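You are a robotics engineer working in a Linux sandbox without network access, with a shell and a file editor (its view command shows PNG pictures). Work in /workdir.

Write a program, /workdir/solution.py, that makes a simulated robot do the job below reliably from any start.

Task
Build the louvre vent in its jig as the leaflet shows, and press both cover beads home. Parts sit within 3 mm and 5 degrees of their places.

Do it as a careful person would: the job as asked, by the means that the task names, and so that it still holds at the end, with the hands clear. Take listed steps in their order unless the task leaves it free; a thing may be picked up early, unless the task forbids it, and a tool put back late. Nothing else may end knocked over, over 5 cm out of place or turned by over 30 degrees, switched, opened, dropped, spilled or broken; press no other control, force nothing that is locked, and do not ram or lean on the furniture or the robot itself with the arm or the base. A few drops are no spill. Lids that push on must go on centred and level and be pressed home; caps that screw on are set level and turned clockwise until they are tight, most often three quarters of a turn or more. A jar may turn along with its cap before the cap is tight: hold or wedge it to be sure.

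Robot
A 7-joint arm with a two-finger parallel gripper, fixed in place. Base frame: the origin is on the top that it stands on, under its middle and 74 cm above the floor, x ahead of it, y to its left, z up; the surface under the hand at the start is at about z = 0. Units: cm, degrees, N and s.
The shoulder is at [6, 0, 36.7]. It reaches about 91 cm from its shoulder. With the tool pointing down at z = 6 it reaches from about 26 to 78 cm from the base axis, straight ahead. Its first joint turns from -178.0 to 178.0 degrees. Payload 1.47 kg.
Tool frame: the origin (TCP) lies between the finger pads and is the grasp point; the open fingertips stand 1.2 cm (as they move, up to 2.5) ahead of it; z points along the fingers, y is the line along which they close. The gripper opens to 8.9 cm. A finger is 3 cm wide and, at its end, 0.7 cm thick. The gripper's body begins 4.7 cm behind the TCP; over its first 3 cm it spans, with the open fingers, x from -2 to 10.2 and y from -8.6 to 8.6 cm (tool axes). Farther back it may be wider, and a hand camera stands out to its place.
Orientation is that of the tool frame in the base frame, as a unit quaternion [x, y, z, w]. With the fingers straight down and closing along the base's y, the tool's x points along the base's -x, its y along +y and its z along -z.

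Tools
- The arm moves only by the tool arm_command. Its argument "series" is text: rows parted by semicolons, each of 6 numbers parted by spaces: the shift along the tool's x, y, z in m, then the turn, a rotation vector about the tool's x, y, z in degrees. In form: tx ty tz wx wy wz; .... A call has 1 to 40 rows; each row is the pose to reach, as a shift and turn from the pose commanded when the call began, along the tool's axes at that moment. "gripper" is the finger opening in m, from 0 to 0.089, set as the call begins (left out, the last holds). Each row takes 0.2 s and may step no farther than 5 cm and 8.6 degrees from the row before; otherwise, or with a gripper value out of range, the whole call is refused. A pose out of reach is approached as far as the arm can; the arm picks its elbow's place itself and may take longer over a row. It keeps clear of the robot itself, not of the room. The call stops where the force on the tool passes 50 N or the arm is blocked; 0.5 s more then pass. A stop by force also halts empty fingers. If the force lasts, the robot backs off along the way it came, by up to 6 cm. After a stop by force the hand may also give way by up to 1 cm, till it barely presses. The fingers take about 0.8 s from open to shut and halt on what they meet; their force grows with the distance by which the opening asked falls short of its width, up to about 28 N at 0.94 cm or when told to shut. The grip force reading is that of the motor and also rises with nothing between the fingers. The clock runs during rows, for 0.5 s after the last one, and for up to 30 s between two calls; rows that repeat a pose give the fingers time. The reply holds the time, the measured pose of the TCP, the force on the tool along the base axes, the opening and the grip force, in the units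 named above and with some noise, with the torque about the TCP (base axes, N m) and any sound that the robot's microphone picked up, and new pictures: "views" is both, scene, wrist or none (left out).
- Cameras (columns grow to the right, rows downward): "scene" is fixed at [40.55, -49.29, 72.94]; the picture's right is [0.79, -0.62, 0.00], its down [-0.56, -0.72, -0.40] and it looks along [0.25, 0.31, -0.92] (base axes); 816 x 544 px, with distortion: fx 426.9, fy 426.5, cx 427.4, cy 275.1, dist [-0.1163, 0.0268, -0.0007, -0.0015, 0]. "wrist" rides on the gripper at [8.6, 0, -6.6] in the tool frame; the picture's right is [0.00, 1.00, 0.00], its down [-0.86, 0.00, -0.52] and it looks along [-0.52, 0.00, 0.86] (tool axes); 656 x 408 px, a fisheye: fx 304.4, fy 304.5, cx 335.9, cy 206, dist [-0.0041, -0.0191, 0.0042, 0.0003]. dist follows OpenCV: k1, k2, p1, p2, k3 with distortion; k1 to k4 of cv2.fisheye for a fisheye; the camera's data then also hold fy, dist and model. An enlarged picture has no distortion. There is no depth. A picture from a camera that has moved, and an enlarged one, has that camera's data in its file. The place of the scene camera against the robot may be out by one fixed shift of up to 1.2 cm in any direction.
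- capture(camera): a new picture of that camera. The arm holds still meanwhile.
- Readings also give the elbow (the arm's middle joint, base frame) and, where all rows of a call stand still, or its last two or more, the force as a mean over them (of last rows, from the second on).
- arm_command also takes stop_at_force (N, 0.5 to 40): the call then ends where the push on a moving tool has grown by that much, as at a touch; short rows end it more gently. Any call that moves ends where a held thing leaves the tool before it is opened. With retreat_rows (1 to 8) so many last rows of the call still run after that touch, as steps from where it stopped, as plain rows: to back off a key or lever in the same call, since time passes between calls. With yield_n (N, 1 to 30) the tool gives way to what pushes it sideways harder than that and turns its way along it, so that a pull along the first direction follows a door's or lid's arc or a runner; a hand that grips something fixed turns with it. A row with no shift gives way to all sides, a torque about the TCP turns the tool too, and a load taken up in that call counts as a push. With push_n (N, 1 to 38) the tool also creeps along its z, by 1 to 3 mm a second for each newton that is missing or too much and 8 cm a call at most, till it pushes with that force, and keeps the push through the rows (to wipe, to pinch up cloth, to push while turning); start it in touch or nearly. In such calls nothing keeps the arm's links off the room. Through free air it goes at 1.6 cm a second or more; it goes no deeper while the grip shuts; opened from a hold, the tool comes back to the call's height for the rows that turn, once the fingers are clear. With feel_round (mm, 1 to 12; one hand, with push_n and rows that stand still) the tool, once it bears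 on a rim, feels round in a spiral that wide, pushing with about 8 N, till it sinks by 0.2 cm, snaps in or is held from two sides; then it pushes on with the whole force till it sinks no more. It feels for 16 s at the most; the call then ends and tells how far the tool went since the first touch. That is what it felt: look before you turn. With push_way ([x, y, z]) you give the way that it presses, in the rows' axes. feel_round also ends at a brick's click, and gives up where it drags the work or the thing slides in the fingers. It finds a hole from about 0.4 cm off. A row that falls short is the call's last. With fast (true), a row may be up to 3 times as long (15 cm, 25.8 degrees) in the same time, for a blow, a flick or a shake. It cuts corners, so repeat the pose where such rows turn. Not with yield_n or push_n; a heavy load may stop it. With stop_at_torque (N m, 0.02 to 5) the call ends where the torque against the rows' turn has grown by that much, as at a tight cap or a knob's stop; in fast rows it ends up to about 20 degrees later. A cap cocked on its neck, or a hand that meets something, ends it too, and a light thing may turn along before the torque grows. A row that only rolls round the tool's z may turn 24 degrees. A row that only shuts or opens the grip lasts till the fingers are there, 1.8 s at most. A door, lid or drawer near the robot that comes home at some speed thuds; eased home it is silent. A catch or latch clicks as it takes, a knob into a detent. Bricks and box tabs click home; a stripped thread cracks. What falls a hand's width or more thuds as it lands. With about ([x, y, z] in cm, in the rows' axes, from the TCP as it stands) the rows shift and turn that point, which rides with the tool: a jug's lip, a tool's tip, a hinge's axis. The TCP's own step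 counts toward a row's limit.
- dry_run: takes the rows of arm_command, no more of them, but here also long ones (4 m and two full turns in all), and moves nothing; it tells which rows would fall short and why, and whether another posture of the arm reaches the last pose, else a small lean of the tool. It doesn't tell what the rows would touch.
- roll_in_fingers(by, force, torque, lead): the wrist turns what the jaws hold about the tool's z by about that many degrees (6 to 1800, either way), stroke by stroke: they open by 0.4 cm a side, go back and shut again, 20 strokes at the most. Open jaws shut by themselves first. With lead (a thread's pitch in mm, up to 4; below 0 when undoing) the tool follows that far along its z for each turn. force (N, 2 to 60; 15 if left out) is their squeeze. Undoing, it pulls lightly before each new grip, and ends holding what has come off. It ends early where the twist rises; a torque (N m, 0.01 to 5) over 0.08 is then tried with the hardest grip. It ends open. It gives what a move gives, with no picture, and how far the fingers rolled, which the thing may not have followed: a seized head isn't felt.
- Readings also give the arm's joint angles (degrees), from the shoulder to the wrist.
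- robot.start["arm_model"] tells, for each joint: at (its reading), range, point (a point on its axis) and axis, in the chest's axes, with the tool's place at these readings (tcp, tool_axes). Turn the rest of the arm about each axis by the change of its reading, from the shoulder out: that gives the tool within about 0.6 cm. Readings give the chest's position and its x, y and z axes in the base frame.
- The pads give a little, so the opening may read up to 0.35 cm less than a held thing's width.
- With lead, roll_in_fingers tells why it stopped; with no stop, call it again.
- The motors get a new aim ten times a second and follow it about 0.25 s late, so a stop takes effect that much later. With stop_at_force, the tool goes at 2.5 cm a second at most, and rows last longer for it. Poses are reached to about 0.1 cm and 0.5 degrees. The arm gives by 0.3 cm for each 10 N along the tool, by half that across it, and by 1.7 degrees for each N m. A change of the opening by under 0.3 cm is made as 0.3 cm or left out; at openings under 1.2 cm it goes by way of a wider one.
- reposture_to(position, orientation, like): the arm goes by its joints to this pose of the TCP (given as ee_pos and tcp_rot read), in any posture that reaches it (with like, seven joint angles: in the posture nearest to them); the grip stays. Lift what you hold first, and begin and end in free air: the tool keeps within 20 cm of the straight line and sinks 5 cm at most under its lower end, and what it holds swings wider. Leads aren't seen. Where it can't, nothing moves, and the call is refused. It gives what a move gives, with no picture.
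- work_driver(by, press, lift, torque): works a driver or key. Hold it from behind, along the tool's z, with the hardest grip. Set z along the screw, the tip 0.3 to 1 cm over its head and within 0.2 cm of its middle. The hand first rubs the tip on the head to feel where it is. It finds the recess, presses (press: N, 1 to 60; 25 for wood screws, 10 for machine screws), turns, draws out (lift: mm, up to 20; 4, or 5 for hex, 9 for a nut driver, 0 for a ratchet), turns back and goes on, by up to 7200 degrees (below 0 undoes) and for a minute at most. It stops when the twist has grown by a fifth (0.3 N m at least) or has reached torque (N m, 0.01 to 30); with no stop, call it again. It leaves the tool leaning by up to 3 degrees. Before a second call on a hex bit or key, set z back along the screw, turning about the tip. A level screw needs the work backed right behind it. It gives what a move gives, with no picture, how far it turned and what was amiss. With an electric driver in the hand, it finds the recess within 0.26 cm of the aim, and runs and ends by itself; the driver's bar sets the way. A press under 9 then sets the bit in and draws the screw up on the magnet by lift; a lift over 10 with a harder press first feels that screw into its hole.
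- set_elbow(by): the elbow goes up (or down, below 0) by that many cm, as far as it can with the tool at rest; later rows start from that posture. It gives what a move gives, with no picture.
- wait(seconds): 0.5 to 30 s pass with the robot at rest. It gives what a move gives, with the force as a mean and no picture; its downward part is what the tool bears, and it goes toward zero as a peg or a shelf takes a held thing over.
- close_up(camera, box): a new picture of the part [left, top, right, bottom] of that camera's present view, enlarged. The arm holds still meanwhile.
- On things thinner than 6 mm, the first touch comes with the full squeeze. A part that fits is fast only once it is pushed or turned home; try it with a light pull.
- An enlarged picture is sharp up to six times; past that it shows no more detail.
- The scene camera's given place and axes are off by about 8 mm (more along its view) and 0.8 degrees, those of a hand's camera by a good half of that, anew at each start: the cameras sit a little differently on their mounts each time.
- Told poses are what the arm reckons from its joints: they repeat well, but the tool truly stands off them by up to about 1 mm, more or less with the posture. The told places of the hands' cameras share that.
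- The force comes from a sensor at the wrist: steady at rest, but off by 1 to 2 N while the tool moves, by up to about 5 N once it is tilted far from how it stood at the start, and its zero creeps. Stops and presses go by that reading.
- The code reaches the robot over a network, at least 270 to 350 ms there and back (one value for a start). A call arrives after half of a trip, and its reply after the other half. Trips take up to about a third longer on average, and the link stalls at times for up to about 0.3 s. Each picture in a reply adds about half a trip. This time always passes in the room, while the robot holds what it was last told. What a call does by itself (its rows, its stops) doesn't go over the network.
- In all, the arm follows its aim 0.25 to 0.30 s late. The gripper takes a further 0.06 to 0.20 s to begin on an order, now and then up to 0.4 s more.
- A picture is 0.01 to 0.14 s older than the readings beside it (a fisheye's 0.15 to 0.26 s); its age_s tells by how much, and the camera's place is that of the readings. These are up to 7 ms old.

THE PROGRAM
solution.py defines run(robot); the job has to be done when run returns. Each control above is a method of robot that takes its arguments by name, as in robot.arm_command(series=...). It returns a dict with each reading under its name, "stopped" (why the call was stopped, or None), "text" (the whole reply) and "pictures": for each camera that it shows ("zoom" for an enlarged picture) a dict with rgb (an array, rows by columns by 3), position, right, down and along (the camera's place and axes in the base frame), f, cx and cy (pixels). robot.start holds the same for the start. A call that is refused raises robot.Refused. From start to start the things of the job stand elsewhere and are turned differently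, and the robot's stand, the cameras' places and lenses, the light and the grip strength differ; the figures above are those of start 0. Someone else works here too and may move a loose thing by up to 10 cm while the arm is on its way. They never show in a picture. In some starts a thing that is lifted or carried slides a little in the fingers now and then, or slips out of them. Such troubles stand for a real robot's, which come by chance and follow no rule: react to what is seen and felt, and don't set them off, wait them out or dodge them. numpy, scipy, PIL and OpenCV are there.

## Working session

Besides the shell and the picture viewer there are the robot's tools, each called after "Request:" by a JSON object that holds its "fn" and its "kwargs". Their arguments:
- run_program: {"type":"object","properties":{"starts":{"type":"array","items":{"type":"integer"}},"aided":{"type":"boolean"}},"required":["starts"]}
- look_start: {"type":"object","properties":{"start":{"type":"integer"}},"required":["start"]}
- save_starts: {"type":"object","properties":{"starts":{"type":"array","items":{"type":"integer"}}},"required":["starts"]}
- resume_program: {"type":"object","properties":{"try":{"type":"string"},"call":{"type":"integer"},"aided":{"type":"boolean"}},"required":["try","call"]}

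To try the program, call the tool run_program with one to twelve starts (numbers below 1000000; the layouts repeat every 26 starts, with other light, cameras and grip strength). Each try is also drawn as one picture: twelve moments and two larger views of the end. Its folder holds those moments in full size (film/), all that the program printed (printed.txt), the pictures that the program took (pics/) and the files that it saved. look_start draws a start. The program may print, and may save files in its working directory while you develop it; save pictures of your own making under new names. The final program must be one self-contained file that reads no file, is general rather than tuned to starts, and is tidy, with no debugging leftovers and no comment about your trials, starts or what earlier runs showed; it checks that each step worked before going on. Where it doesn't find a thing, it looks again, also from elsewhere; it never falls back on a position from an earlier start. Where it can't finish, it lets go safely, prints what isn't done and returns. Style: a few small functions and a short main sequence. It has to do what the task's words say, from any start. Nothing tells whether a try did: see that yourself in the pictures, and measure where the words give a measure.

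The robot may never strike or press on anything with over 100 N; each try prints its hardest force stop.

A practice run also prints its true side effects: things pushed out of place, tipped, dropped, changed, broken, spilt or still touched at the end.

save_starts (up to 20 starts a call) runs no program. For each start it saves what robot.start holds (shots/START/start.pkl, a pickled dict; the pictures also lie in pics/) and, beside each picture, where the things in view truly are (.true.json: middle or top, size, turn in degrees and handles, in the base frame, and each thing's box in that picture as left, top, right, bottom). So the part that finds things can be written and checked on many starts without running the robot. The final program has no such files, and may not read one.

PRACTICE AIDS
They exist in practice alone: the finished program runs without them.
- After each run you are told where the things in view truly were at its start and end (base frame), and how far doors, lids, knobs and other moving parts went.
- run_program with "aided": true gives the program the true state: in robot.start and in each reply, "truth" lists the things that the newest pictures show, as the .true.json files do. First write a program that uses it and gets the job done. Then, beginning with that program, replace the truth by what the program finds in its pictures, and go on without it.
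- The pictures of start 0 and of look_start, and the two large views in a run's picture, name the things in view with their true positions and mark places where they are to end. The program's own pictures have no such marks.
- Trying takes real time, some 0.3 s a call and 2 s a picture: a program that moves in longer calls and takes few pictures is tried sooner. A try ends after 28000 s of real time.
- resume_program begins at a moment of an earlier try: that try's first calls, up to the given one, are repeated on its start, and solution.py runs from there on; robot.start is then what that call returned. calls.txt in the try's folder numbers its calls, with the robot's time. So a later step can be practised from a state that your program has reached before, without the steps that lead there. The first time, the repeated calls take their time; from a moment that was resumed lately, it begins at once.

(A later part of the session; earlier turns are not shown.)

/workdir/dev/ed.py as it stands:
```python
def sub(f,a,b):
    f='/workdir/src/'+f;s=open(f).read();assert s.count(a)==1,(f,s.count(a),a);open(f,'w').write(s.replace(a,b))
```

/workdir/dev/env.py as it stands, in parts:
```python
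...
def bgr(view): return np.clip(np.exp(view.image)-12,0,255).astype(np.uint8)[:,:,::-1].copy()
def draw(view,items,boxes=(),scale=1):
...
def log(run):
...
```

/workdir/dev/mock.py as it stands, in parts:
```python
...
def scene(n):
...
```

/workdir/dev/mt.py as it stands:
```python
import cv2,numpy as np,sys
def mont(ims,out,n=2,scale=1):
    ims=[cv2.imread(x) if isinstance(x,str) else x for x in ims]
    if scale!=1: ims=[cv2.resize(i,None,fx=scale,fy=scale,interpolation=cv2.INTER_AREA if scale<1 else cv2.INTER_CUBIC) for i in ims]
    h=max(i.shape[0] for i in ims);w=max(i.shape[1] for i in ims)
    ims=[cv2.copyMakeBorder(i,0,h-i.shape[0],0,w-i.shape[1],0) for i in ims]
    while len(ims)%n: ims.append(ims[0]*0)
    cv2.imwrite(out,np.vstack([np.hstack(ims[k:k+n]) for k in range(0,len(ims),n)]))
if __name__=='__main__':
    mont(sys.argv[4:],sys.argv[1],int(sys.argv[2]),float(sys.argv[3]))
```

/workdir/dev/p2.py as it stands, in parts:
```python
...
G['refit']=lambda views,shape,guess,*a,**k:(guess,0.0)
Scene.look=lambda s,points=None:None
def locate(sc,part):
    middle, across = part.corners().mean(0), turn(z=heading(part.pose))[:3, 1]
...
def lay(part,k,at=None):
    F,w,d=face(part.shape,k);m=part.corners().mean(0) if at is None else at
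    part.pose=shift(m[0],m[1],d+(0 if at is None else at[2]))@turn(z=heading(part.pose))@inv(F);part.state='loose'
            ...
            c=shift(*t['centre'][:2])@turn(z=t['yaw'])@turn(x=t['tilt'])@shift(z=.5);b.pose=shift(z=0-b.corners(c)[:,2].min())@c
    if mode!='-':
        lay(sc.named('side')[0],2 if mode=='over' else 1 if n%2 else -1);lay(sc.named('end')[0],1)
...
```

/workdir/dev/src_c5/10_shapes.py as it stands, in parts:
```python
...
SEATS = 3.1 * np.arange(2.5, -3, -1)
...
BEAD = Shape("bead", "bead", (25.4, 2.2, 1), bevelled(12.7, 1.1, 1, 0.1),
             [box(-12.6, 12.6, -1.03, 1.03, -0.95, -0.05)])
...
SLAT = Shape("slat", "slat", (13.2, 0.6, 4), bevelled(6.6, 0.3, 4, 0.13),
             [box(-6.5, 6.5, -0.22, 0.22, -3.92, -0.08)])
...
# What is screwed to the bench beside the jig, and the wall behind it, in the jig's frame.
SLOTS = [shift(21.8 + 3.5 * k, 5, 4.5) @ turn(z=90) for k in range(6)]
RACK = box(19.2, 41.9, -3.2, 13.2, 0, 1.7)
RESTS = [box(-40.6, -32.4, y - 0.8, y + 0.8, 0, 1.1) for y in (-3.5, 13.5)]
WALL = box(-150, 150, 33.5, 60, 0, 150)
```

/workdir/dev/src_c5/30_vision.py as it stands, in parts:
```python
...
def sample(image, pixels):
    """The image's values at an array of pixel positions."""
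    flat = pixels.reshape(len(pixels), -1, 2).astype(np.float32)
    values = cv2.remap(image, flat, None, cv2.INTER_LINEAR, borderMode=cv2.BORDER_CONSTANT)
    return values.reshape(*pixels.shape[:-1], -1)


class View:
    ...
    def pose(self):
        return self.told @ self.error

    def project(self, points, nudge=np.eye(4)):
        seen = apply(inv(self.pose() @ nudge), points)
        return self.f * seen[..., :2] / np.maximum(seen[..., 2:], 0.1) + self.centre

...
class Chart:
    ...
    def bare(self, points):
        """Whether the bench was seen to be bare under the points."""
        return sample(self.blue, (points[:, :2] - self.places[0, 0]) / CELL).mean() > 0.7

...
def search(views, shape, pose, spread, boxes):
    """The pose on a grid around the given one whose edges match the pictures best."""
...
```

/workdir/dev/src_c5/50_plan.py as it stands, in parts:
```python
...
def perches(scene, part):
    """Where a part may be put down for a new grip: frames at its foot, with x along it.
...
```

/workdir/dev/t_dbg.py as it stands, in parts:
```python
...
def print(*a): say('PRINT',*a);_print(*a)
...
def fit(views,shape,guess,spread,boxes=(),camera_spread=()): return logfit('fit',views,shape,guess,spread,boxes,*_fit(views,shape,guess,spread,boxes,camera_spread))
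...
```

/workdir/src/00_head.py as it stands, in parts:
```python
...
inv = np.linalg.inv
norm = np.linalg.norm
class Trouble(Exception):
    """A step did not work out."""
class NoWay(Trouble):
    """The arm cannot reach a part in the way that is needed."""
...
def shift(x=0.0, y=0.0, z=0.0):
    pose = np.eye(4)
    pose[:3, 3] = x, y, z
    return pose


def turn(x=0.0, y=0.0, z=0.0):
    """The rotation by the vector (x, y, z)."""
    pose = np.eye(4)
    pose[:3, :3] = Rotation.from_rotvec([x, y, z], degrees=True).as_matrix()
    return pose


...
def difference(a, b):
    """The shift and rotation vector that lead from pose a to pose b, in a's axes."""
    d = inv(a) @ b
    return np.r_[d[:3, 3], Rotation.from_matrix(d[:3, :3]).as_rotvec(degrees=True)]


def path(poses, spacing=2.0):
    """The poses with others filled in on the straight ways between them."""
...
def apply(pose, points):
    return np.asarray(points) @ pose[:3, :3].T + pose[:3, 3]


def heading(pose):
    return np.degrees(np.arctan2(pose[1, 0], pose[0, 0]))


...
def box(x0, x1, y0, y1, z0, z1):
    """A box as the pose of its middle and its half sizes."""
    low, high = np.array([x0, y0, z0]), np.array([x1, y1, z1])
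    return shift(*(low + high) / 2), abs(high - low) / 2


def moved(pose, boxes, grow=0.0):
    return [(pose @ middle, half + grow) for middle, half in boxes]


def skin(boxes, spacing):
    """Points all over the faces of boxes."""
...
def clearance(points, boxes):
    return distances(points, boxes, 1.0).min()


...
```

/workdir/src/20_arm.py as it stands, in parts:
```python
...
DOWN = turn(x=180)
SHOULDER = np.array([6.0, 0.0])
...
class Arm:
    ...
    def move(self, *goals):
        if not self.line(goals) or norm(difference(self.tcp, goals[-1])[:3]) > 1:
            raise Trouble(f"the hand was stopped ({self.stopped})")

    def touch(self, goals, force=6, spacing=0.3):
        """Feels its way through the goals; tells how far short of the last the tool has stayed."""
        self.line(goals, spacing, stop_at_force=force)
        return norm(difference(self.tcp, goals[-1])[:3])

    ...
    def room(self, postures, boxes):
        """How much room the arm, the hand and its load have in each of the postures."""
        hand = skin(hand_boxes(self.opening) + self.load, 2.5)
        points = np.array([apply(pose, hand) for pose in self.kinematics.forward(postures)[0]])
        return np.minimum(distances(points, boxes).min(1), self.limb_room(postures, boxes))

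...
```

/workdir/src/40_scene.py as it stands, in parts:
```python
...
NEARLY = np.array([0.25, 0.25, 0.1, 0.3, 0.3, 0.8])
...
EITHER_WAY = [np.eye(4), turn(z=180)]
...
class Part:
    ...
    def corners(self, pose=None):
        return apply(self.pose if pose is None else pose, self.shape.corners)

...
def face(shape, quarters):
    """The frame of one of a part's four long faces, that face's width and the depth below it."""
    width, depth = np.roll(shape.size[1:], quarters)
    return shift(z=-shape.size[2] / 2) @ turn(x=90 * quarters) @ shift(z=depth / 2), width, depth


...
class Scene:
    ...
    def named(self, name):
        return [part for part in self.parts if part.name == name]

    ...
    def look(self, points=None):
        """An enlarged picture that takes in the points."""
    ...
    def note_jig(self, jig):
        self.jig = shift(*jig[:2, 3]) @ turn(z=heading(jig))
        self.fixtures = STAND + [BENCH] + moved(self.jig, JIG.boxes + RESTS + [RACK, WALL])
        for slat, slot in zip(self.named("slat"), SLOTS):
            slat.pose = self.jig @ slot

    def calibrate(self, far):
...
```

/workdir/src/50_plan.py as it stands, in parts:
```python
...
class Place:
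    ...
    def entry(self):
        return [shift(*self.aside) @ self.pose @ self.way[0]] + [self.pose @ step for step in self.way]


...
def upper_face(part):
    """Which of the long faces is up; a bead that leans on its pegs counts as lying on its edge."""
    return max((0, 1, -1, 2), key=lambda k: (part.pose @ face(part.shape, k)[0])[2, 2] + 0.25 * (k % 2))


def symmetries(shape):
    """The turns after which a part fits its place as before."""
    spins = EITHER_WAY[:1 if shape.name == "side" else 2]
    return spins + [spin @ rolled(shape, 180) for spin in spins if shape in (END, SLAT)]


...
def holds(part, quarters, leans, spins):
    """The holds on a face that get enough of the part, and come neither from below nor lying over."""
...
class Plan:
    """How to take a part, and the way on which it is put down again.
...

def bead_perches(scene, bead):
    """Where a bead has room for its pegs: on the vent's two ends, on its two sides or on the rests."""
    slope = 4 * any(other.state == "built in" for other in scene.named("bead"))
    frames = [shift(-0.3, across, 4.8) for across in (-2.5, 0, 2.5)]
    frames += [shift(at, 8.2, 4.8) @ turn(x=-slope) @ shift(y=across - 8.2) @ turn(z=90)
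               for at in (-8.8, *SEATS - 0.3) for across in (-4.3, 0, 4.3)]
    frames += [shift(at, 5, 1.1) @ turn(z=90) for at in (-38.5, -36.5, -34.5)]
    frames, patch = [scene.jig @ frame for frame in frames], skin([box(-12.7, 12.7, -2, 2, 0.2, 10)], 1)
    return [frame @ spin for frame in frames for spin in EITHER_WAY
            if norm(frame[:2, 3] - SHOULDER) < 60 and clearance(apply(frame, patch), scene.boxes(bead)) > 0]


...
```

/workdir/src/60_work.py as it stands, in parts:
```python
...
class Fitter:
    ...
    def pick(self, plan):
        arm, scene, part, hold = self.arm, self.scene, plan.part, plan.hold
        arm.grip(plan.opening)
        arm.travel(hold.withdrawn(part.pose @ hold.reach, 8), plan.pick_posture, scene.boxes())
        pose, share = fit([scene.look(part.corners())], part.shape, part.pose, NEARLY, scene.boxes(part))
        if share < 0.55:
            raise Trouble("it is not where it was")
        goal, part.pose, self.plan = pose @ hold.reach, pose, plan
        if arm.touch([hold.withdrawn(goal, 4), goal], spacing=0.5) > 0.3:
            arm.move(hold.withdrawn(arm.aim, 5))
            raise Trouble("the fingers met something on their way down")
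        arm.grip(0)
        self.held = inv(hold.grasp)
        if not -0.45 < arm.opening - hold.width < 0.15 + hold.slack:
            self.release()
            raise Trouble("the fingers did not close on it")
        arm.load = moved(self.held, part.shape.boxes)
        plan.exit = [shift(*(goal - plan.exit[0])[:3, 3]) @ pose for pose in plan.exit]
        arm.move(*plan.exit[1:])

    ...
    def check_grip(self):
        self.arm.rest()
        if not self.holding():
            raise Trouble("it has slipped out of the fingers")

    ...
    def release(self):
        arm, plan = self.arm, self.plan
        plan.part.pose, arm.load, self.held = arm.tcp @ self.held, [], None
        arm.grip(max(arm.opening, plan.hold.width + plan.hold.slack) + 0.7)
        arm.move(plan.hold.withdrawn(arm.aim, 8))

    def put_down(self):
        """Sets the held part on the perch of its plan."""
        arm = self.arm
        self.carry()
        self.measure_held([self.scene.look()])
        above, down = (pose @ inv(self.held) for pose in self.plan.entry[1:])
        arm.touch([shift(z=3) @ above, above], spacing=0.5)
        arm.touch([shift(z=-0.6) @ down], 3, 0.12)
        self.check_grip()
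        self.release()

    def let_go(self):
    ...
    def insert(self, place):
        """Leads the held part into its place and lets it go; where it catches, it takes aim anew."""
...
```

```bash
cd /workdir && for s in 19 12; do echo "#### $s"; awk '/== slat/{f=1} f' runs/019_start$s/log.txt | grep -v "^  fit#.*v\[[0-9]*, \|let_go\| grip\|release\|STOP" | cut -c1-150 | head -42; done
```

```text
#### 19
== slat call 275 t=554.0
 touch c277 t557.0 left 0.04 [-0.01  0.04  0.02 -0.31 -0.01 -0.08] F[ 0.9 -0.4 -0.9]
  fit#111 slat v[49] 0.97 d=[ 0.02  0.02  0.04 -0.03 -0.01  0.01]
 touch c282 t574.2 left 0.03 [-0.03 -0.    0.    0.15  0.11  0.29] F[ 0.7 -0.2 -0.9]
 pick c284 t578.5 grasp [ 1.   -0.   -1.35  0.   -0.   -0.  ] to [ 35.03 -13.36   6.72] roll 40
DROPPED topple [ 21.04 -25.99   5.5 ]
PRINT Mishap with a part (slat): dropped on purpose.
 touch c292 t594.6 left 0.03 [-0.01 -0.02  0.    0.04 -0.11 -0.2 ] F[ 1.  -0.3 -0.8]
 locate c299 t604.7 slat [ 21.64 -25.7    0.33] yaw -59.3 roll -90 pitch 0.1
  fit#118 slat v[52] 0.85 d=[ 0.02  0.02 -0.04  0.03  0.01 -0.33]
 touch c305 t622.2 left 0.03 [ 0.02  0.02  0.01  0.15 -0.06 -0.23] F[ 0.9 -0.2 -0.9]
 pick c307 t626.7 grasp [ 1.    2.12  2.   90.    0.    0.  ] to [ 23.79 -48.86   6.6 ] roll 29
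  fit#119 slat v[53] 0.91 d=[-0.09  0.04 -0.03  0.   -0.17 -0.12]
  refit#fit#120 slat v[53] 0.90 d=[-0.05  0.03 -0.03 -0.   -0.19  0.  ]
 measure_held c314 t636.9 slid [-0.09  0.04 -0.03  0.   -0.17 -0.12]
 touch c315 t642.7 left 0.01 [-0.01  0.   -0.01 -0.21 -0.12  0.17] F[ 1.   0.  -0.9]
 touch c316 t646.8 left 0.51 [-0.51 -0.04  0.01 -0.53 -0.12  0.17] F[ 0.9  0.  -0.3]
 put_down c319 t651.8 
 touch c321 t656.9 left 0.04 [-0.02  0.03 -0.01 -0.05 -0.12  0.17] F[ 0.9 -0.2 -0.5]
  fit#121 slat v[54] 0.05 d=[ 0.27  0.28 -0.05  0.01 -0.06 -0.  ]
PRINT Mishap with a part (slat): it is not where it was.
 touch c330 t681.2 left 0.02 [-0.01 -0.01  0.02  0.18 -0.01  0.16] F[ 0.7 -0.3 -0.4]
 locate c375 t757.4 slat [ 18.7  -52.88   0.29] yaw 19.9 roll -90 pitch 0.0
  fit#137 slat v[68] 0.92 d=[ 0.09 -0.01 -0.03 -0.11 -0.02 -0.2 ]
 touch c381 t776.4 left 0.06 [ 0.01  0.06 -0.01  0.16 -0.01  0.19] F[ 1.2 -0.5 -0.4]
 pick c383 t780.7 grasp [ 1.    2.12  2.   90.    0.    0.  ] to [ 23.79 -48.86   6.6 ] roll 29
  fit#138 slat v[69] 0.84 d=[-0.16  0.04 -0.03  0.    0.04 -0.32]
  refit#fit#139 slat v[69] 0.92 d=[-0.12  0.04 -0.03 -0.    0.03 -0.26]
 measure_held c389 t788.1 slid [-0.12  0.04 -0.03 -0.    0.03 -0.26]
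 touch c390 t794.2 left 0.02 [-0.02 -0.01  0.   -0.28 -0.12 -0.13] F[ 1.2 -0.4 -0.6]
 touch c391 t798.3 left 0.54 [-0.54 -0.01  0.02 -0.19 -0.18 -0.04] F[ 1.4 -0.3 -0.3]
 put_down c394 t803.0 
 touch c396 t808.1 left 0.06 [ 0.03 -0.03  0.04 -0.19 -0.18 -0.04] F[ 1.3 -0.4 -0.6]
  fit#140 slat v[70] 0.05 d=[ 0.21 -0.06 -0.05 -0.01 -0.05 -0.19]
PRINT Mishap with a part (slat): it is not where it was.
 touch c405 t830.5 left 0.04 [-0.02  0.02 -0.03  0.13  0.   -0.22] F[ 1.3 -0.6 -0.9]
 locate c412 t840.4 slat [ 18.47 -52.93   0.23] yaw -160.0 roll 89 pitch -0.6
  fit#147 slat v[73] 0.91 d=[-0.12  0.07  0.01  0.15 -0.02  0.4 ]
 touch c417 t854.8 left 0.08 [0.05 0.05 0.03 0.16 0.07 0.01] F[ 1.3 -0.6 -0.7]
 pick c419 t859.1 grasp [ 1.    2.12  2.   90.   -0.   -0.  ] to [ 23.79 -48.86   6.6 ] roll 0
  fit#148 slat v[74] 0.78 d=[ 0.14 -0.07 -0.02 -0.01  0.06 -0.32]
  refit#fit#149 slat v[74] 0.89 d=[ 0.09 -0.08 -0.02  0.    0.07 -0.29]
#### 12
== slat call 281 t=594.1
 touch c283 t597.4 left 0.04 [ 0.02  0.01  0.02 -0.08  0.06  0.17] F[ 0.5  0.1 -0.3]
  fit#128 slat v[58] 0.97 d=[-0.01  0.06  0.07  0.05  0.   -0.02]
 touch c289 t616.6 left 0.05 [-0.03  0.04 -0.    0.16  0.04 -0.07] F[ 0.  -0.3 -0.2]
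 pick c291 t621.1 grasp [ 1.   -0.   -1.35  0.   -0.   -0.  ] to [51.9  -2.31  6.72] roll 40
DROPPED topple [ 45.84 -22.96   5.5 ]
PRINT Mishap with a part (slat): dropped on purpose.
 touch c298 t636.3 left 0.01 [ 0.    0.    0.01 -0.01 -0.09  0.25] F[-1.1 -0.3 -2.4]
 locate c304 t644.0 slat [ 46.53 -22.28   0.24] yaw 145.5 roll -89 pitch -0.1
  fit#135 slat v[61] 0.90 d=[-0.07 -0.08 -0.05 -0.17  0.01 -0.05]
 touch c310 t661.7 left 0.04 [ 0.03  0.01 -0.02  0.08 -0.04  0.04] F[-0.3 -0.1 -0.6]
 pick c312 t666.1 grasp [  1.    -2.12   2.   -90.     0.     0.  ] to [ 29.16 -21.28   6.6 ] roll 0
  fit#136 slat v[62] 0.89 d=[ 0.2   0.02  0.   -0.   -0.15  0.23]
  refit#fit#137 slat v[62] 0.89 d=[ 0.21  0.03  0.   -0.01 -0.14  0.3 ]
 measure_held c320 t678.3 slid [ 0.2   0.02  0.   -0.   -0.15  0.23]
 touch c321 t684.2 left 0.04 [ 0.03  0.03 -0.01 -0.03 -0.23  0.15] F[ 1.1  2.6 -2.5]
 touch c322 t688.3 left 0.52 [-0.52  0.01  0.01 -0.03 -0.23  0.15] F[ 1.1  2.5 -1.8]
 put_down c325 t693.2 
 touch c327 t698.6 left 0.04 [-0.01  0.04 -0.01  0.13 -0.31  0.15] F[ 1.2  2.3 -2.9]
  fit#138 slat v[63] 0.01 d=[ 0.01 -0.26  0.   -0.   -0.   -0.01]
PRINT Mishap with a part (slat): it is not where it was.
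 touch c335 t725.2 left 0.06 [ 0.03 -0.01 -0.04 -0.1   0.3   0.08] F[-2.6  0.9 -1. ]
 locate c421 t877.5 slat [ 36.38 -18.48   0.35] yaw 5.9 roll -90 pitch 0.0
  fit#163 slat v[88] 0.90 d=[-0.    0.02 -0.05 -0.01  0.02 -0.31]
 touch c427 t896.1 left 0.11 [-0.06 -0.07  0.06 -0.14 -0.02 -0.06] F[ 0.  -0.6 -0.3]
 pick c429 t900.5 grasp [ 1.    2.12  2.   90.    0.    0.  ] to [ 51.03 -26.     6.6 ] roll 29
  fit#164 slat v[89] 0.89 d=[-0.12  0.08  0.02  0.01  0.1  -0.11]
  refit#fit#165 slat v[89] 0.89 d=[-0.13  0.1   0.02 -0.    0.11 -0.05]
 measure_held c435 t909.5 slid [-0.12  0.08  0.02  0.01  0.1  -0.11]
 touch c436 t915.6 left 0.02 [ 0.02 -0.01 -0.    0.08 -0.1   0.08] F[-1.6  1.8 -2.3]
 touch c437 t919.7 left 0.60 [-0.6  -0.07  0.04  0.08 -0.18 -0.06] F[-1.8  2.1 -1.6]
 put_down c440 t924.9 
 touch c442 t930.1 left 0.06 [-0.02 -0.02  0.05  0.08 -0.1   0.08] F[-1.7  1.4 -2.2]
  fit#166 slat v[90] 0.06 d=[ 0.27  0.5  -0.03  0.01  0.    0.04]
PRINT Mishap with a part (slat): it is not where it was.
 touch c452 t956.5 left 0.05 [-0.04  0.03  0.01 -0.07 -0.01 -0.12] F[ 2.5  2.4 -1.1]
PRINT Mishap with a part (slat): a slat is not to be found.
 locate c543 t1120.7 slat [ 49.77 -32.33   0.3 ] yaw 59.9 roll 90 pitch 0.1
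  fit#197 slat v[117] 0.86 d=[-0.04  0.05  0.01 -0.04 -0.   -0.09]
 touch c549 t1139.8 left 0.02 [-0.01  0.01  0.01  0.15  0.04 -0.02] F[-0.6 -0.5 -0.5]
 pick c551 t1144.2 grasp [ 1.    2.12  2.   90.   -0.   -0.  ] to [ 51.03 -26.     6.6 ] roll 0
PRINT Mishap with a part (slat): the arm was stopped on its way (the held thing left the tool; the commanded pose is now the measured one).
```

```bash
cd /workdir/dev && cat > /tmp/q.py <<'E'
import sys;sys.path.insert(0,'/workdir/dev')
from env import *
import re
for r in ('019_start19','019_start12','019_start24'):
    L=log(r);T=open(f'/workdir/runs/{r}/log.txt').read().split('\n');pend=None
    for i,l in enumerate(T):
        m=re.match(r'  fit#(\d+) slat',l)
        if m and 'refit' in T[i+1] and any('put_down' in x for x in T[i:i+10]):
            f=L['fits'][int(m[1])];v=f['V'][0];z=v.tcp[:3,2];p=f['pose'][:3,3]
            nxt=[x for x in T[i+3:] if ' locate ' in x or ' pick ' in x]
            if not nxt: print(r,'stood at the end');continue
            if ' pick ' in nxt[0]: print(r,'stood',difference(f['guess'],f['pose']));continue
            c=np.array(re.search(r'\[(.*)\]',nxt[0])[1].split(),float);print(r,'fell along tool z by',((c-p)[:2]@z[:2]).round(1),z,difference(f['guess'],f['pose']))
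E
python3 /tmp/q.py; awk '/== slat/{f=1} f' ../runs/019_start24/log.txt | grep -v "let_go\| grip\|release\|STOP\|touch" | cut -c1-110 | head -48
```

```text
019_start19 fell along tool z by -6.2 [ 0.94  0.35 -0.  ] [-0.09  0.04 -0.03  0.   -0.17 -0.12]
019_start19 fell along tool z by -6.4 [ 0.94  0.35 -0.  ] [-0.16  0.04 -0.03  0.    0.04 -0.32]
019_start19 fell along tool z by 7.2 [ 0.94  0.34 -0.  ] [ 0.14 -0.07 -0.02 -0.01  0.06 -0.32]
019_start19 fell along tool z by -6.3 [ 0.94  0.34 -0.  ] [-0.14  0.06 -0.04  0.01 -0.03 -0.41]
019_start19 fell along tool z by -6.0 [0.94 0.34 0.  ] [-0.24  0.07 -0.02  0.01  0.07 -0.11]
019_start19 stood at the end
019_start12 fell along tool z by 7.4 [ 1.    0.09 -0.  ] [ 0.2   0.02  0.   -0.   -0.15  0.23]
019_start12 fell along tool z by -6.1 [0.5  0.86 0.  ] [-0.12  0.08  0.02  0.01  0.1  -0.11]
019_start12 fell along tool z by -6.2 [ 0.5   0.87 -0.  ] [-0.1   0.01 -0.01 -0.    0.05 -0.09]
019_start12 stood [-0.11  0.02 -0.02  0.   -0.2  -0.29]
== slat call 250 t=483.2
  fit#108 slat v[47] 0.91 d=[-0.03  0.05  0.07 -0.08  0.    0.01]
 pick c259 t510.1 grasp [ 1.   -0.   -1.35  0.   -0.   -0.  ] to [ 34.98 -23.37   6.72] roll 40
DROPPED topple [ 11.18 -29.56   5.54]
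PRINT Mishap with a part (slat): dropped on purpose.
  fit#109 slat v[48, 49] 0.54 d=[ 0.01  0.06 -0.04  1.76  0.09 -0.2 ]
  fit#110 slat v[48, 49] 0.22 d=[ 0.36 -0.28 -0.07  0.03 -0.11 -0.23]
  fit#111 slat v[48, 49] 0.04 d=[-0.5  -0.34 -0.18 -0.1   0.02  0.07]
  fit#112 slat v[48, 49] 0.45 d=[ 0.06 -0.53  0.18  2.24 -0.09  0.05]
  fit#113 slat v[48, 49] 0.50 d=[-0.01  0.09  0.02  0.04 -0.1   0.22]
  fit#114 slat v[48, 49] 0.43 d=[ 0.09  0.56  0.32 -2.79  0.1  -0.11]
  fit#115 bead v[50, 51, 52, 53, 54, 55, 56, 57, 58] 0.94 d=[-0.02  0.2   0.52 -0.9  -0.02  0.1 ]
  fit#116 bead v[50, 51, 52, 53, 54, 55, 56, 57, 58] 0.63 d=[ 0.    0.28  0.04 -0.54 -0.14 -0.18]
  fit#117 slat v[50, 51, 52, 53, 54, 55, 56, 57, 58] 0.92 d=[-0.81  0.77  0.17  0.17 -0.31 -0.37]
  fit#118 slat v[59, 60] 0.57 d=[ 0.01 -0.18  0.02  1.2  -0.11  0.62]
  fit#119 slat v[59, 60] 0.51 d=[-0.08  0.1   0.06 -0.12 -0.16  0.29]
  fit#120 slat v[59, 60] 0.04 d=[-0.38 -0.   -0.37 -0.02  0.05 -0.1 ]
  fit#121 slat v[59, 60] 0.47 d=[ 0.08 -0.54  0.19  2.83  0.16 -0.15]
  fit#122 slat v[59, 60] 0.51 d=[ 0.01  0.11  0.04  0.06 -0.08 -0.32]
  fit#123 slat v[59, 60] 0.40 d=[ 0.1   0.53  0.34 -2.97  0.02  0.  ]
  fit#124 bead v[61, 62, 63, 64, 65, 66, 67, 68, 69] 0.93 d=[-0.    0.18  0.52 -0.71 -0.05  0.07]
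  fit#125 bead v[61, 62, 63, 64, 65, 66, 67, 68, 69] 0.71 d=[ 0.17  0.29  0.   -0.58 -0.14 -0.21]
  fit#126 slat v[61, 62, 63, 64, 65, 66, 67, 68, 69] 0.35 d=[ 1.01  0.63  0.15 -0.28 -0.02 -0.08]
  fit#127 slat v[70, 71] 0.11 d=[ 0.    0.14  0.16  0.66 -0.12  0.03]
  fit#128 slat v[70, 71] 0.08 d=[ 0.09  0.11 -0.11  0.55 -0.   -0.  ]
  fit#129 slat v[70, 71] 0.10 d=[ 0.   -0.32  0.09 -0.46  0.   -0.02]
  fit#130 slat v[70, 71] 0.41 d=[-0.    0.03 -0.48  0.97  0.07  0.1 ]
  fit#131 slat v[70, 71] 0.45 d=[ 0.   -0.09 -0.06  1.72  0.1  -0.02]
  fit#132 slat v[70, 71] 0.25 d=[-0.    0.51  0.33 -1.3  -0.11  0.09]
PRINT Mishap with a part (slat): a slat is not to be found.
  fit#133 slat v[72, 73] 0.37 d=[-0.49 -0.26  0.02  0.72 -0.05  0.23]
  fit#134 slat v[72, 73] 0.11 d=[ 0.43  0.05  0.4   0.16 -0.01 -0.03]
  fit#135 slat v[72, 73] 0.29 d=[-0.5  -0.4   0.45  0.72  0.01 -0.09]
  fit#136 slat v[72, 73] 0.32 d=[-0.49  0.28 -0.31  0.81  0.01  0.04]
  fit#137 slat v[72, 73] 0.30 d=[-0.52  0.33 -0.06  0.87  0.03 -0.04]
  fit#138 slat v[72, 73] 0.19 d=[ 0.28  0.41  0.36 -0.02 -0.08 -0.02]
  fit#139 bead v[74, 75, 76, 77, 78, 79, 80, 81, 82] 0.94 d=[ 0.    0.19  0.51 -0.73 -0.05  0.08]
  fit#140 bead v[74, 75, 76, 77, 78, 79, 80, 81, 82] 0.64 d=[ 0.04  0.23  0.12 -0.6   0.02 -0.07]
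  fit#141 slat v[74, 75, 76, 77, 78, 79, 80, 81, 82] 0.92 d=[-0.8   0.76  0.18  0.12 -0.26 -0.24]
  fit#142 slat v[83, 84] 0.54 d=[-0.03 -0.15  0.04  0.3  -0.1   0.07]
  fit#143 slat v[83, 84] 0.46 d=[-0.11  0.11  0.04 -0.2  -0.21  0.22]
  fit#144 slat v[83, 84] 0.07 d=[ 0.13  0.11 -0.33  0.02  0.02  0.03]
  fit#145 slat v[83, 84] 0.46 d=[ 0.06 -0.52  0.17  3.1   0.04  0.03]
  fit#146 slat v[83, 84] 0.47 d=[-0.03  0.1   0.02 -0.06  0.01  0.11]
  fit#147 slat v[83, 84] 0.41 d=[ 0.08  0.57  0.31 -2.16  0.03 -0.02]
  fit#148 bead v[85, 86, 87, 88, 89, 90, 91, 92, 93] 0.95 d=[-0.01  0.18  0.53 -0.61 -0.02  0.08]
  fit#149 bead v[85, 86, 87, 88, 89, 90, 91, 92, 93] 0.73 d=[ 0.23  0.3  -0.03 -0.41 -0.07 -0.17]
  fit#150 slat v[85, 86, 87, 88, 89, 90, 91, 92, 93] 0.36 d=[ 1.29  0.6   0.15 -0.55 -0.03 -0.32]
```

```bash
cd /workdir/dev && cat > /tmp/q.py <<'E'
import sys;sys.path.insert(0,'/workdir/dev')
from env import *
L=log('019_start24');f=L['fits'][109]
ims=[cv2.resize(draw(v,[(SLAT,f['pose'])],f['boxes'],1),(600,600)) for v in f['V']]
L=log('019_start12');T=open('/workdir/runs/019_start12/log.txt').read().split('\n');i=[k for k,l in enumerate(T) if 'DROPPED miss' in l][0]
print('\n'.join(l[:110] for l in T[i:i+10]));import re
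n=int(re.search(r'fit#(\d+)',[l for l in T[i:] if 'fit#' in l][0])[1]);f=L['fits'][n]
ims+=[cv2.resize(draw(v,[(SLAT,f['pose'])],f['boxes'],1),(600,600)) for v in f['V']]
cv2.imwrite('/workdir/pics/m.png',np.vstack([np.hstack(ims[:2]),np.hstack(ims[2:])]))
E
python3 /tmp/q.py
```

```text
DROPPED miss [66.05 -9.6  11.49]
PRINT Mishap with a part (slat): dropped on purpose.
 touch c747 t1545.2 left 0.04 [-0.01  0.04 -0.01 -0.11 -0.04 -0.09] F[-0.1  0.  -1.2]
 let_go c747 t1545.2 
  fit#255 slat v[155, 156] 0.34 d=[ 0.09 -0.33 -0.24 -1.84  0.02  0.04]
  fit#256 slat v[155, 156] 0.27 d=[ 0.16 -0.41  0.36  0.46  0.34  0.37]
  fit#257 slat v[155, 156] 0.32 d=[ 0.5  -0.42  0.35 -0.03 -0.04  0.  ]
  fit#258 slat v[155, 156] 0.59 d=[ 0.02 -0.46 -0.31  3.22  0.05 -0.18]
  fit#259 slat v[155, 156] 0.69 d=[ 0.05 -0.13 -0.36 -0.18 -0.14 -0.29]
  fit#260 slat v[155, 156] 0.22 d=[ 0.26  0.23  0.38 -1.5   0.22 -0.08]
```

View /workdir/pics/m.png

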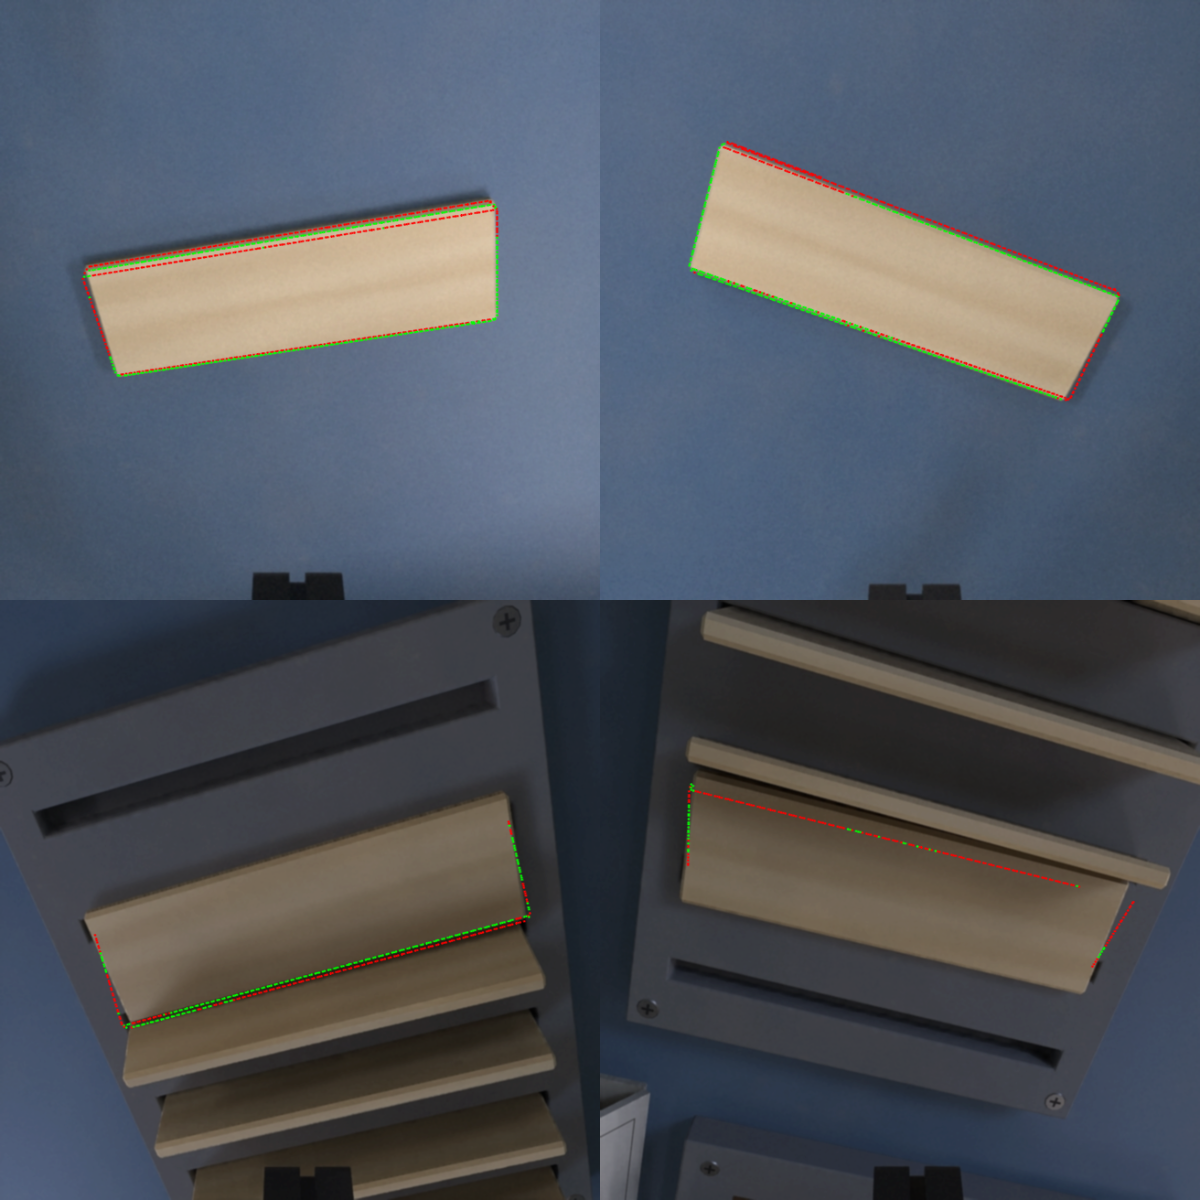

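```bash
cd /workdir/dev && cat > /tmp/q.py <<'E'
import sys;sys.path.insert(0,'/workdir/dev')
from env import *
L=log('019_start12');J=L['jig'];ims=[]
for n in (155,156):
    v=L['views'][n]
    X,Y=np.meshgrid(np.arange(19.5,24.5,.02),np.arange(-3.5,13.5,.02),indexing='ij')
    P=apply(J,np.dstack([X,Y,0*X+1.7]));im=sample(bgr(v).astype(np.float32),v.project(P));im=np.clip(im*2.2,0,255).astype(np.uint8)
    for x in (21.3,21.8,22.3): im[int((x-19.5)/.02),::6]=(0,255,255)
    for y in (-1.6,5,11.6): im[::6,int((y+3.5)/.02)]=(0,255,255)
    ims.append(im)
cv2.imwrite('/workdir/pics/m.png',np.vstack(ims))
for n in (155,156): print(apply(inv(J),L['views'][n].pose()[:3,3]))
E
python3 /tmp/q.py; cd ../runs; for r in 019_start19 019_start12 018_start49 018_start42 018_start26 017_start6; do grep -B7 -A1 "reposture_to the held" $r/log.txt | grep "pick\|STOP\|PRINT\|measure\|sight" | cut -c1-130; done; sed -n '1,3p' 019_start19/calls.txt
```

```text
[17.46  6.84 25.83]
[34.43  7.4  25.85]
 pick c118 t250.8 grasp [-0.64 -0.   -0.11  0.   15.   -0.  ] to [27.86 -2.44  4.77] roll 0
   STOP 120 reposture_to the held thing left the tool; the commanded pose is now the measured one [-0.1, 0.2, -0.4]
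 pick c551 t1144.2 grasp [ 1.    2.12  2.   90.   -0.   -0.  ] to [ 51.03 -26.     6.6 ] roll 0
   STOP 554 reposture_to the held thing left the tool; the commanded pose is now the measured one [-1.1, -0.9, -1.5]
PRINT Mishap with a part (slat): the arm was stopped on its way (the held thing left the tool; the commanded pose is now the measu
 pick c524 t1160.3 grasp [  5.29  -0.49  -1.96 -11.93 -14.95   1.57] to [25.69 36.19  6.67] roll 0
PRINT Mishap with a bead: it has slipped out of the fingers.
   STOP 528 reposture_to the held thing left the tool; the commanded pose is now the measured one [1.7, -1.3, -0.3]
PRINT Mishap with a bead: the arm was stopped on its way (the held thing left the tool; the commanded pose is now the measured one
1 3.1 s reposture_to
2 4.4 s wait
3 4.8 s close_up
```

View /workdir/pics/m.png

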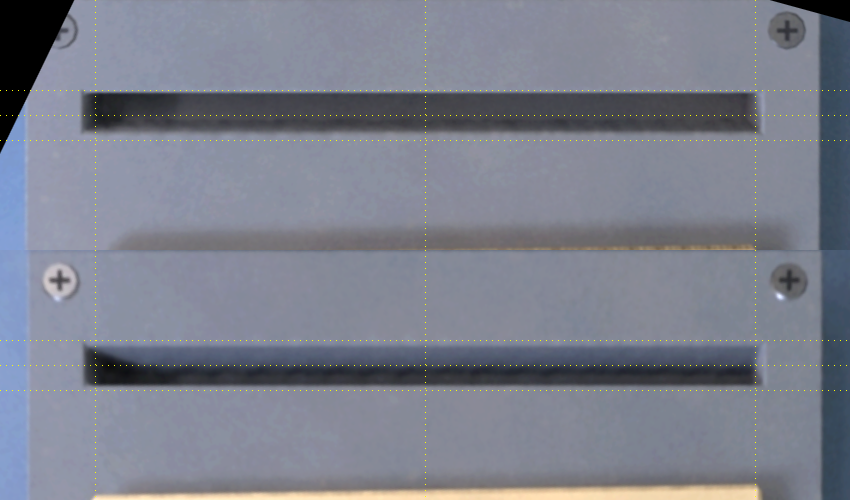

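```bash
cd /workdir
cat > /tmp/e6.py <<'E'
import sys;sys.path.insert(0,'/workdir/dev')
from ed import sub
sub('10_shapes.py','''SLOTS = [shift(21.8 + 3.5 * k, 5, 4.5) @ turn(z=90) for k in range(6)]
RACK = box(19.2, 41.9, -3.2, 13.2, 0, 1.7)
''','''SLOTS = [shift(21.8 + 3.5 * k, 5, 0.5) @ turn(z=90) for k in range(6)]
RACK = [box(max(19.2, 18.7 + 3.5 * k), min(41.9, 21.4 + 3.5 * k), -3.2, 13.2, 0, 1.7) for k in range(7)]
''')
sub('40_scene.py','JIG.boxes + RESTS + [RACK, WALL])','JIG.boxes + RESTS + RACK + [WALL])')
sub('40_scene.py','slat.pose = self.jig @ slot\n','slat.pose = self.jig @ slot @ shift(z=SLAT.size[2])\n')
s=open('/workdir/src/50_plan.py').read()
i=s.index('def bead_perches(')
s=s[:i]+'''def perches(scene, part, length, width):
    """Where a part may be put down for a new grip: frames under the middle of a free patch of this size.

    A slat goes in the rack. A bead needs room for its pegs: it goes on the vent's ends, on its sides or on the rests.
    """
    patch = skin([box(-length / 2, length / 2, -width / 2, width / 2, 0.2, 14)], 1)
    if part.shape is SLAT:
        patch, play = skin([box(-length / 2, length / 2, -1, 1, 1.4, 14)], 0.5), (12.4 - length) / 2
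        frames = [scene.jig @ slot @ shift(along) for slot in SLOTS for along in ((-play, 0, play) if play > 0 else (0,))]
    elif part.shape is BEAD:
        slope = 4 * any(bead.state == "built in" for bead in scene.named("bead"))
        frames = [shift(-0.3, across, 4.8) for across in (-2.5, 0, 2.5)]
        frames += [shift(at, 8.2, 4.8) @ turn(x=-slope) @ shift(y=across - 8.2) @ turn(z=90)
                   for at in (-8.8, *SEATS - 0.3) for across in (-4.3, 0, 4.3)]
        frames += [shift(at, 5, 1.1) @ turn(z=90) for at in (-38.5, -36.5, -34.5)]
        frames = [scene.jig @ frame for frame in frames if norm((scene.jig @ frame)[:2, 3] - SHOULDER) < 60]
    else:
        frames = [shift(*SHOULDER) @ turn(z=bearing) @ shift(reach) @ turn(z=yaw) for bearing, reach, yaw
                  in product(range(-100, 101, 10), (30, 38, 46, 54), range(0, 180, 90 if length > width else 45))]
        frames = [frame for frame in frames if scene.chart.bare(apply(frame, patch))]
    boxes = scene.boxes(part)
    return [frame @ spin for frame in frames if clearance(apply(frame, patch), boxes) > 0 for spin in EITHER_WAY]


def descent(pose, penalty, scene):
    return [shift(z=1.6) @ pose, pose], penalty + norm(pose[:2, 3] - scene.jig[:2, 3]) / 40


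def plan_to_perch(arm, scene, part):
    """A plan that puts a part down upright within easy reach; a bead that has rolled over, a quarter turn nearer to that.

    It may be let go leaning on an edge, so little that it settles on the face beside it.
    """
    bead = part.shape is BEAD
    up, entries = upper_face(part) * bead, []
    frames = perches(scene, part, *part.shape.size[:2] + ((0, 1.8) if bead else (2, 7)))
    for quarters in (1, -1) if up == 2 else (0,):
        frame, width, depth = face(part.shape, quarters)
        tipping = np.degrees(np.arctan2(width, depth))
        for perch, share in product(frames, (-0.75, -0.55, 0.55, 0.75) if up else (0,)):
            edge = np.copysign(width / 2, share)
            pose = perch @ shift(y=-edge) @ turn(x=share * tipping) @ shift(0, edge, depth) @ inv(frame)
            entries.append(descent(pose, abs(share) * 3, scene))
    return Plan(arm, scene, part, holds(part, up, range(-24, 25, 8), symmetries(part.shape)[::2]), entries)


def plan_to_stand(arm, scene, part):
    """A plan that stands a fallen part on its end, with its top face turned where the hand can take it."""
    (length, _, height), patch = part.shape.size, 4 if part.shape is SLAT else 14
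    frames = sorted(perches(scene, part, patch, patch), key=lambda frame: norm(frame[:2, 3] - scene.jig[:2, 3]))[:300]
    if not frames:
        raise NoWay(f"there is no room to stand the {part.name} up")
    regrips = [frame @ shift(z=length / 2 + 3.5) @ turn(y=60) @ DOWN @ turn(z=180) for frame in frames]
    postures, costs = arm.kinematics.postures(regrips)
    costs = np.minimum(costs[:, 0], 9) + 9 * (arm.room(postures[:, 0], scene.boxes(part)) < 1.5)
    entries = [descent(frames[k] @ shift(z=length / 2) @ turn(y=90) @ spin @ shift(z=height / 2), costs[k], scene)
               for k in np.argsort(costs)[:100] for spin in EITHER_WAY]
    return Plan(arm, scene, part, holds(part, upper_face(part), (0, -10, 10), EITHER_WAY[:1]), entries)
'''
open('/workdir/src/50_plan.py','w').write(s)
sub('60_work.py','''        pose, share = fit([scene.look(part.corners())], part.shape, part.pose, NEARLY, scene.boxes(part))
        if share < 0.55:
            raise Trouble("it is not where it was")
        goal, part.pose, self.plan = pose @ hold.reach, pose, plan
''','''        scene.confirm(part)
        goal, self.plan = part.pose @ hold.reach, plan
''')
sub('60_work.py','''        above, down = (pose @ inv(self.held) for pose in self.plan.entry[1:])
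        arm.touch([shift(z=3) @ above, above], spacing=0.5)
        arm.touch([shift(z=-0.6) @ down], 3, 0.12)
        self.check_grip()
        self.release()
''','''        for miss in (0, 0.22, -0.22, 0.45, -0.45):
            above, down = (pose @ shift(y=miss) @ inv(self.held) for pose in self.plan.entry[1:])
            arm.touch([shift(z=0.5) @ above, above], spacing=0.5)
            short = arm.touch([shift(z=-0.6) @ down], 5 if self.plan.part.shape is SLAT else 3, 0.12)
            self.check_grip()
            if short < 1.2:
                return self.release()
            arm.move(above)
        raise Trouble("it cannot be put down")
''')
open('/workdir/src/40_scene.py','a').write('''
    def confirm(self, part):
        """Checks from where the hand stands that a part has not been moved. A slat may have tilted in its slot."""
        views, boxes = [self.look(part.corners())], self.boxes(part)
        pose, share = fit(views, part.shape, part.pose, NEARLY, boxes)
        if part.shape is SLAT and share < 0.85:
            slot = shift(*part.corners().mean(0)[:2], 1.1) @ turn(z=heading(self.jig))
            tilted = [slot @ turn(y=tilt) @ inv(slot) @ part.pose for tilt in (-10, -7, -3.5, 3.5, 7, 10)]
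            pose, share = max([(pose, share), *(fit(views, SLAT, guess, 2 * NEARLY, boxes) for guess in tilted)],
                              key=lambda found: found[1])
        if share < 0.55:
            raise Trouble("it is not where it was")
        part.pose = pose
''')
s=open('/workdir/dev/p2.py').read()
s=s.replace("Scene.look=lambda s,points=None:None","Scene.look=lambda s,points=None:None\nScene.confirm=lambda s,p:None")
s=s.replace('''    if mode!='-':''','''    if mode=='slat':
        for k,p in enumerate(sc.named('slat')):
            if k in(0,5): lay(p,1,apply(sc.jig,[[20,5,1.7],[0,0,4.8]][k//5]))
        sc.named('slat')[5].pose=sc.jig@shift(24,-9,0)@turn(z=70)@shift(z=.6)@inv(face(SLAT,1)[0])
    elif mode!='-':''')
open('/workdir/dev/p2.py','w').write(s)
E
python3 /tmp/e6.py && ./build.sh && cd dev && export OMP_NUM_THREADS=1 OPENBLAS_NUM_THREADS=1 && (timeout 560 python3 p2.py slat 0 3 4 9 14 5 12 > /tmp/a0 2>&1 & timeout 560 python3 p2.py slat 21 23 25 13 1 24 19 > /tmp/a1 2>&1; wait); cat /tmp/a0 /tmp/a1 | grep -v MOCK | sed 's/ ~[0-9]\( \|$\)/ /g; s/ ~[0-9]\( \|$\)/ /g; s/there is no way to take the [a-z]* from where it lies/NOWAY/g; s/ \(si\|en\|be\):[^ ]*//g' | cut -c1-250
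```

```text
0 PARK[ 30. -22.] sl:0.5 PARK[39. -1.] sl:1.9(t75>42) ! (slat): NOWAY. ! (slat): NOWAY. ! (slat): NOWAY. ! (slat): NOWAY. sl:0.5 PARK[36.  3.] sl:3.1(t90>40) ! (slat): NOWAY. ! (slat): there is no way to t 53s
3 sl:0.5 PARK[39.  7.] sl:2.7(t75>42) ! (slat): NOWAY. ! (slat): NOWAY. ! (slat): NOWAY. ! (slat): NOWAY. sl:1.0 PARK[25. -1.] sl:2.9(t90>40) ! (slat): NOWAY. ! (slat): there is no way to take the slat from where  61s
4 sl:0.5 PARK[39.  3.] sl:2.7(t75>42) ! (slat): NOWAY. ! (slat): NOWAY. ! (slat): NOWAY. ! (slat): NOWAY. sl:1.0 PARK[36.  3.] sl:1.5 ~2[4s] ! (slat): NOWAY. ! (slat): NOWAY. ! (slat) 72s
9 sl:0.5 PARK[39.  3.] sl:1.9(t75>42) ! (slat): NOWAY. ! (slat): NOWAY. ! (slat): NOWAY. ! (slat): NOWAY. sl:0.5 PARK[39.  3.] sl:1.5 ! (slat): NOWAY. ! (slat): there is no way to take the slat from where it lie 62s
14 sl:0.5 PARK[36.  3.] sl:1.9(t75>42) ! (slat): NOWAY. ! (slat): NOWAY. ! (slat): NOWAY. ! (slat): NOWAY. sl:1.0 PARK[22. -1.] sl:1.5 ~1[3s] ! (slat): NOWAY. ! (slat): there is no way to take the slat from where it 66s
5 sl:0.5 PARK[39. -1.] sl:1.9(t75>42) ! (slat): NOWAY. ! (slat): NOWAY. ! (slat): NOWAY. ! (slat): NOWAY. sl:0.5 PARK[36.  3.] sl:3.1(t90>40) ! (slat): NOWAY. ! (slat): NOWAY. ! (s 48s
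12 sl:0.5 PARK[39. -1.] sl:1.5 ! (slat): NOWAY. ! (slat): NOWAY. ! (slat): NOWAY. ! (slat): NOWAY. sl:0.5 PARK[36.  3.] sl:1.5 ! (slat): NOWAY. ! (slat): NOWAY. ! (slat): there is no way to 41s
21 sl:0.5 PARK[36. -1.] sl:2.7(t75>42) ! (slat): NOWAY. ! (slat): NOWAY. ! (slat): NOWAY. ! (slat): NOWAY. sl:0.5 PARK[36. -1.] sl:3.1(t90>40) ! (slat): NOWAY. ! (slat): NOWAY. ! (slat): the 43s
23 sl:0.0 PARK[39.  7.] sl:4.9(t60>30) PARK[22.  5.] sl:1.9(t15>42) ! (slat): NOWAY. ! (slat): NOWAY. ! (slat): NOWAY. ! (slat): NOWAY. sl:4.0(t30>60) PARK[25.  3.] sl:2.4(t75>75) PARK[25.  3.] sl:2.4(t75>75) PARK[25.  3.] sl:2.4(t75>75) PARK[25.  3.
25 PARK[  6. -23.] sl:0.5 PARK[39. -1.] sl:1.5 ! (slat): NOWAY. ! (slat): NOWAY. ! (slat): NOWAY. ! (slat): NOWAY. sl:0.5 PARK[39. -1.] sl:1.5 ! (slat): NOWAY. ! (slat): there is no way to take the slat from where it 44s
13 sl:0.5 PARK[39. -1.] sl:1.9(t75>42) ! (slat): NOWAY. ! (slat): NOWAY. ! (slat): NOWAY. ! (slat): NOWAY. sl:0.5 PARK[36.  3.] sl:3.1(t90>40) ! (slat): NOWAY. ! (slat): there is no way to take the slat from where it li 49s
1 sl:0.5 PARK[39.  7.] sl:1.9(t75>42) ! (slat): NOWAY. ! (slat): NOWAY. ! (slat): NOWAY. ! (slat): NOWAY. sl:1.0 PARK[29. -1.] sl:1.5 ! (slat): NOWAY. ! (slat): NOWAY. ! (sl 44s
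24 sl:0.5 PARK[36.  7.] sl:1.5 ! (slat): NOWAY. ! (slat): NOWAY. ! (slat): NOWAY. ! (slat): NOWAY. sl:0.5 PARK[36.  7.] sl:1.5 ! (slat): NOWAY. ! (slat): NOWAY. ! (slat): there is no way to  39s
19 sl:0.5 PARK[39.  3.] sl:1.9(t75>42) ! (slat): NOWAY. ! (slat): NOWAY. ! (slat): NOWAY. ! (slat): NOWAY. sl:1.0 PARK[22. -1.] sl:1.5 ~1[4s] ! (slat): NOWAY. ! (slat): NOWAY. ! (sl 68s
```

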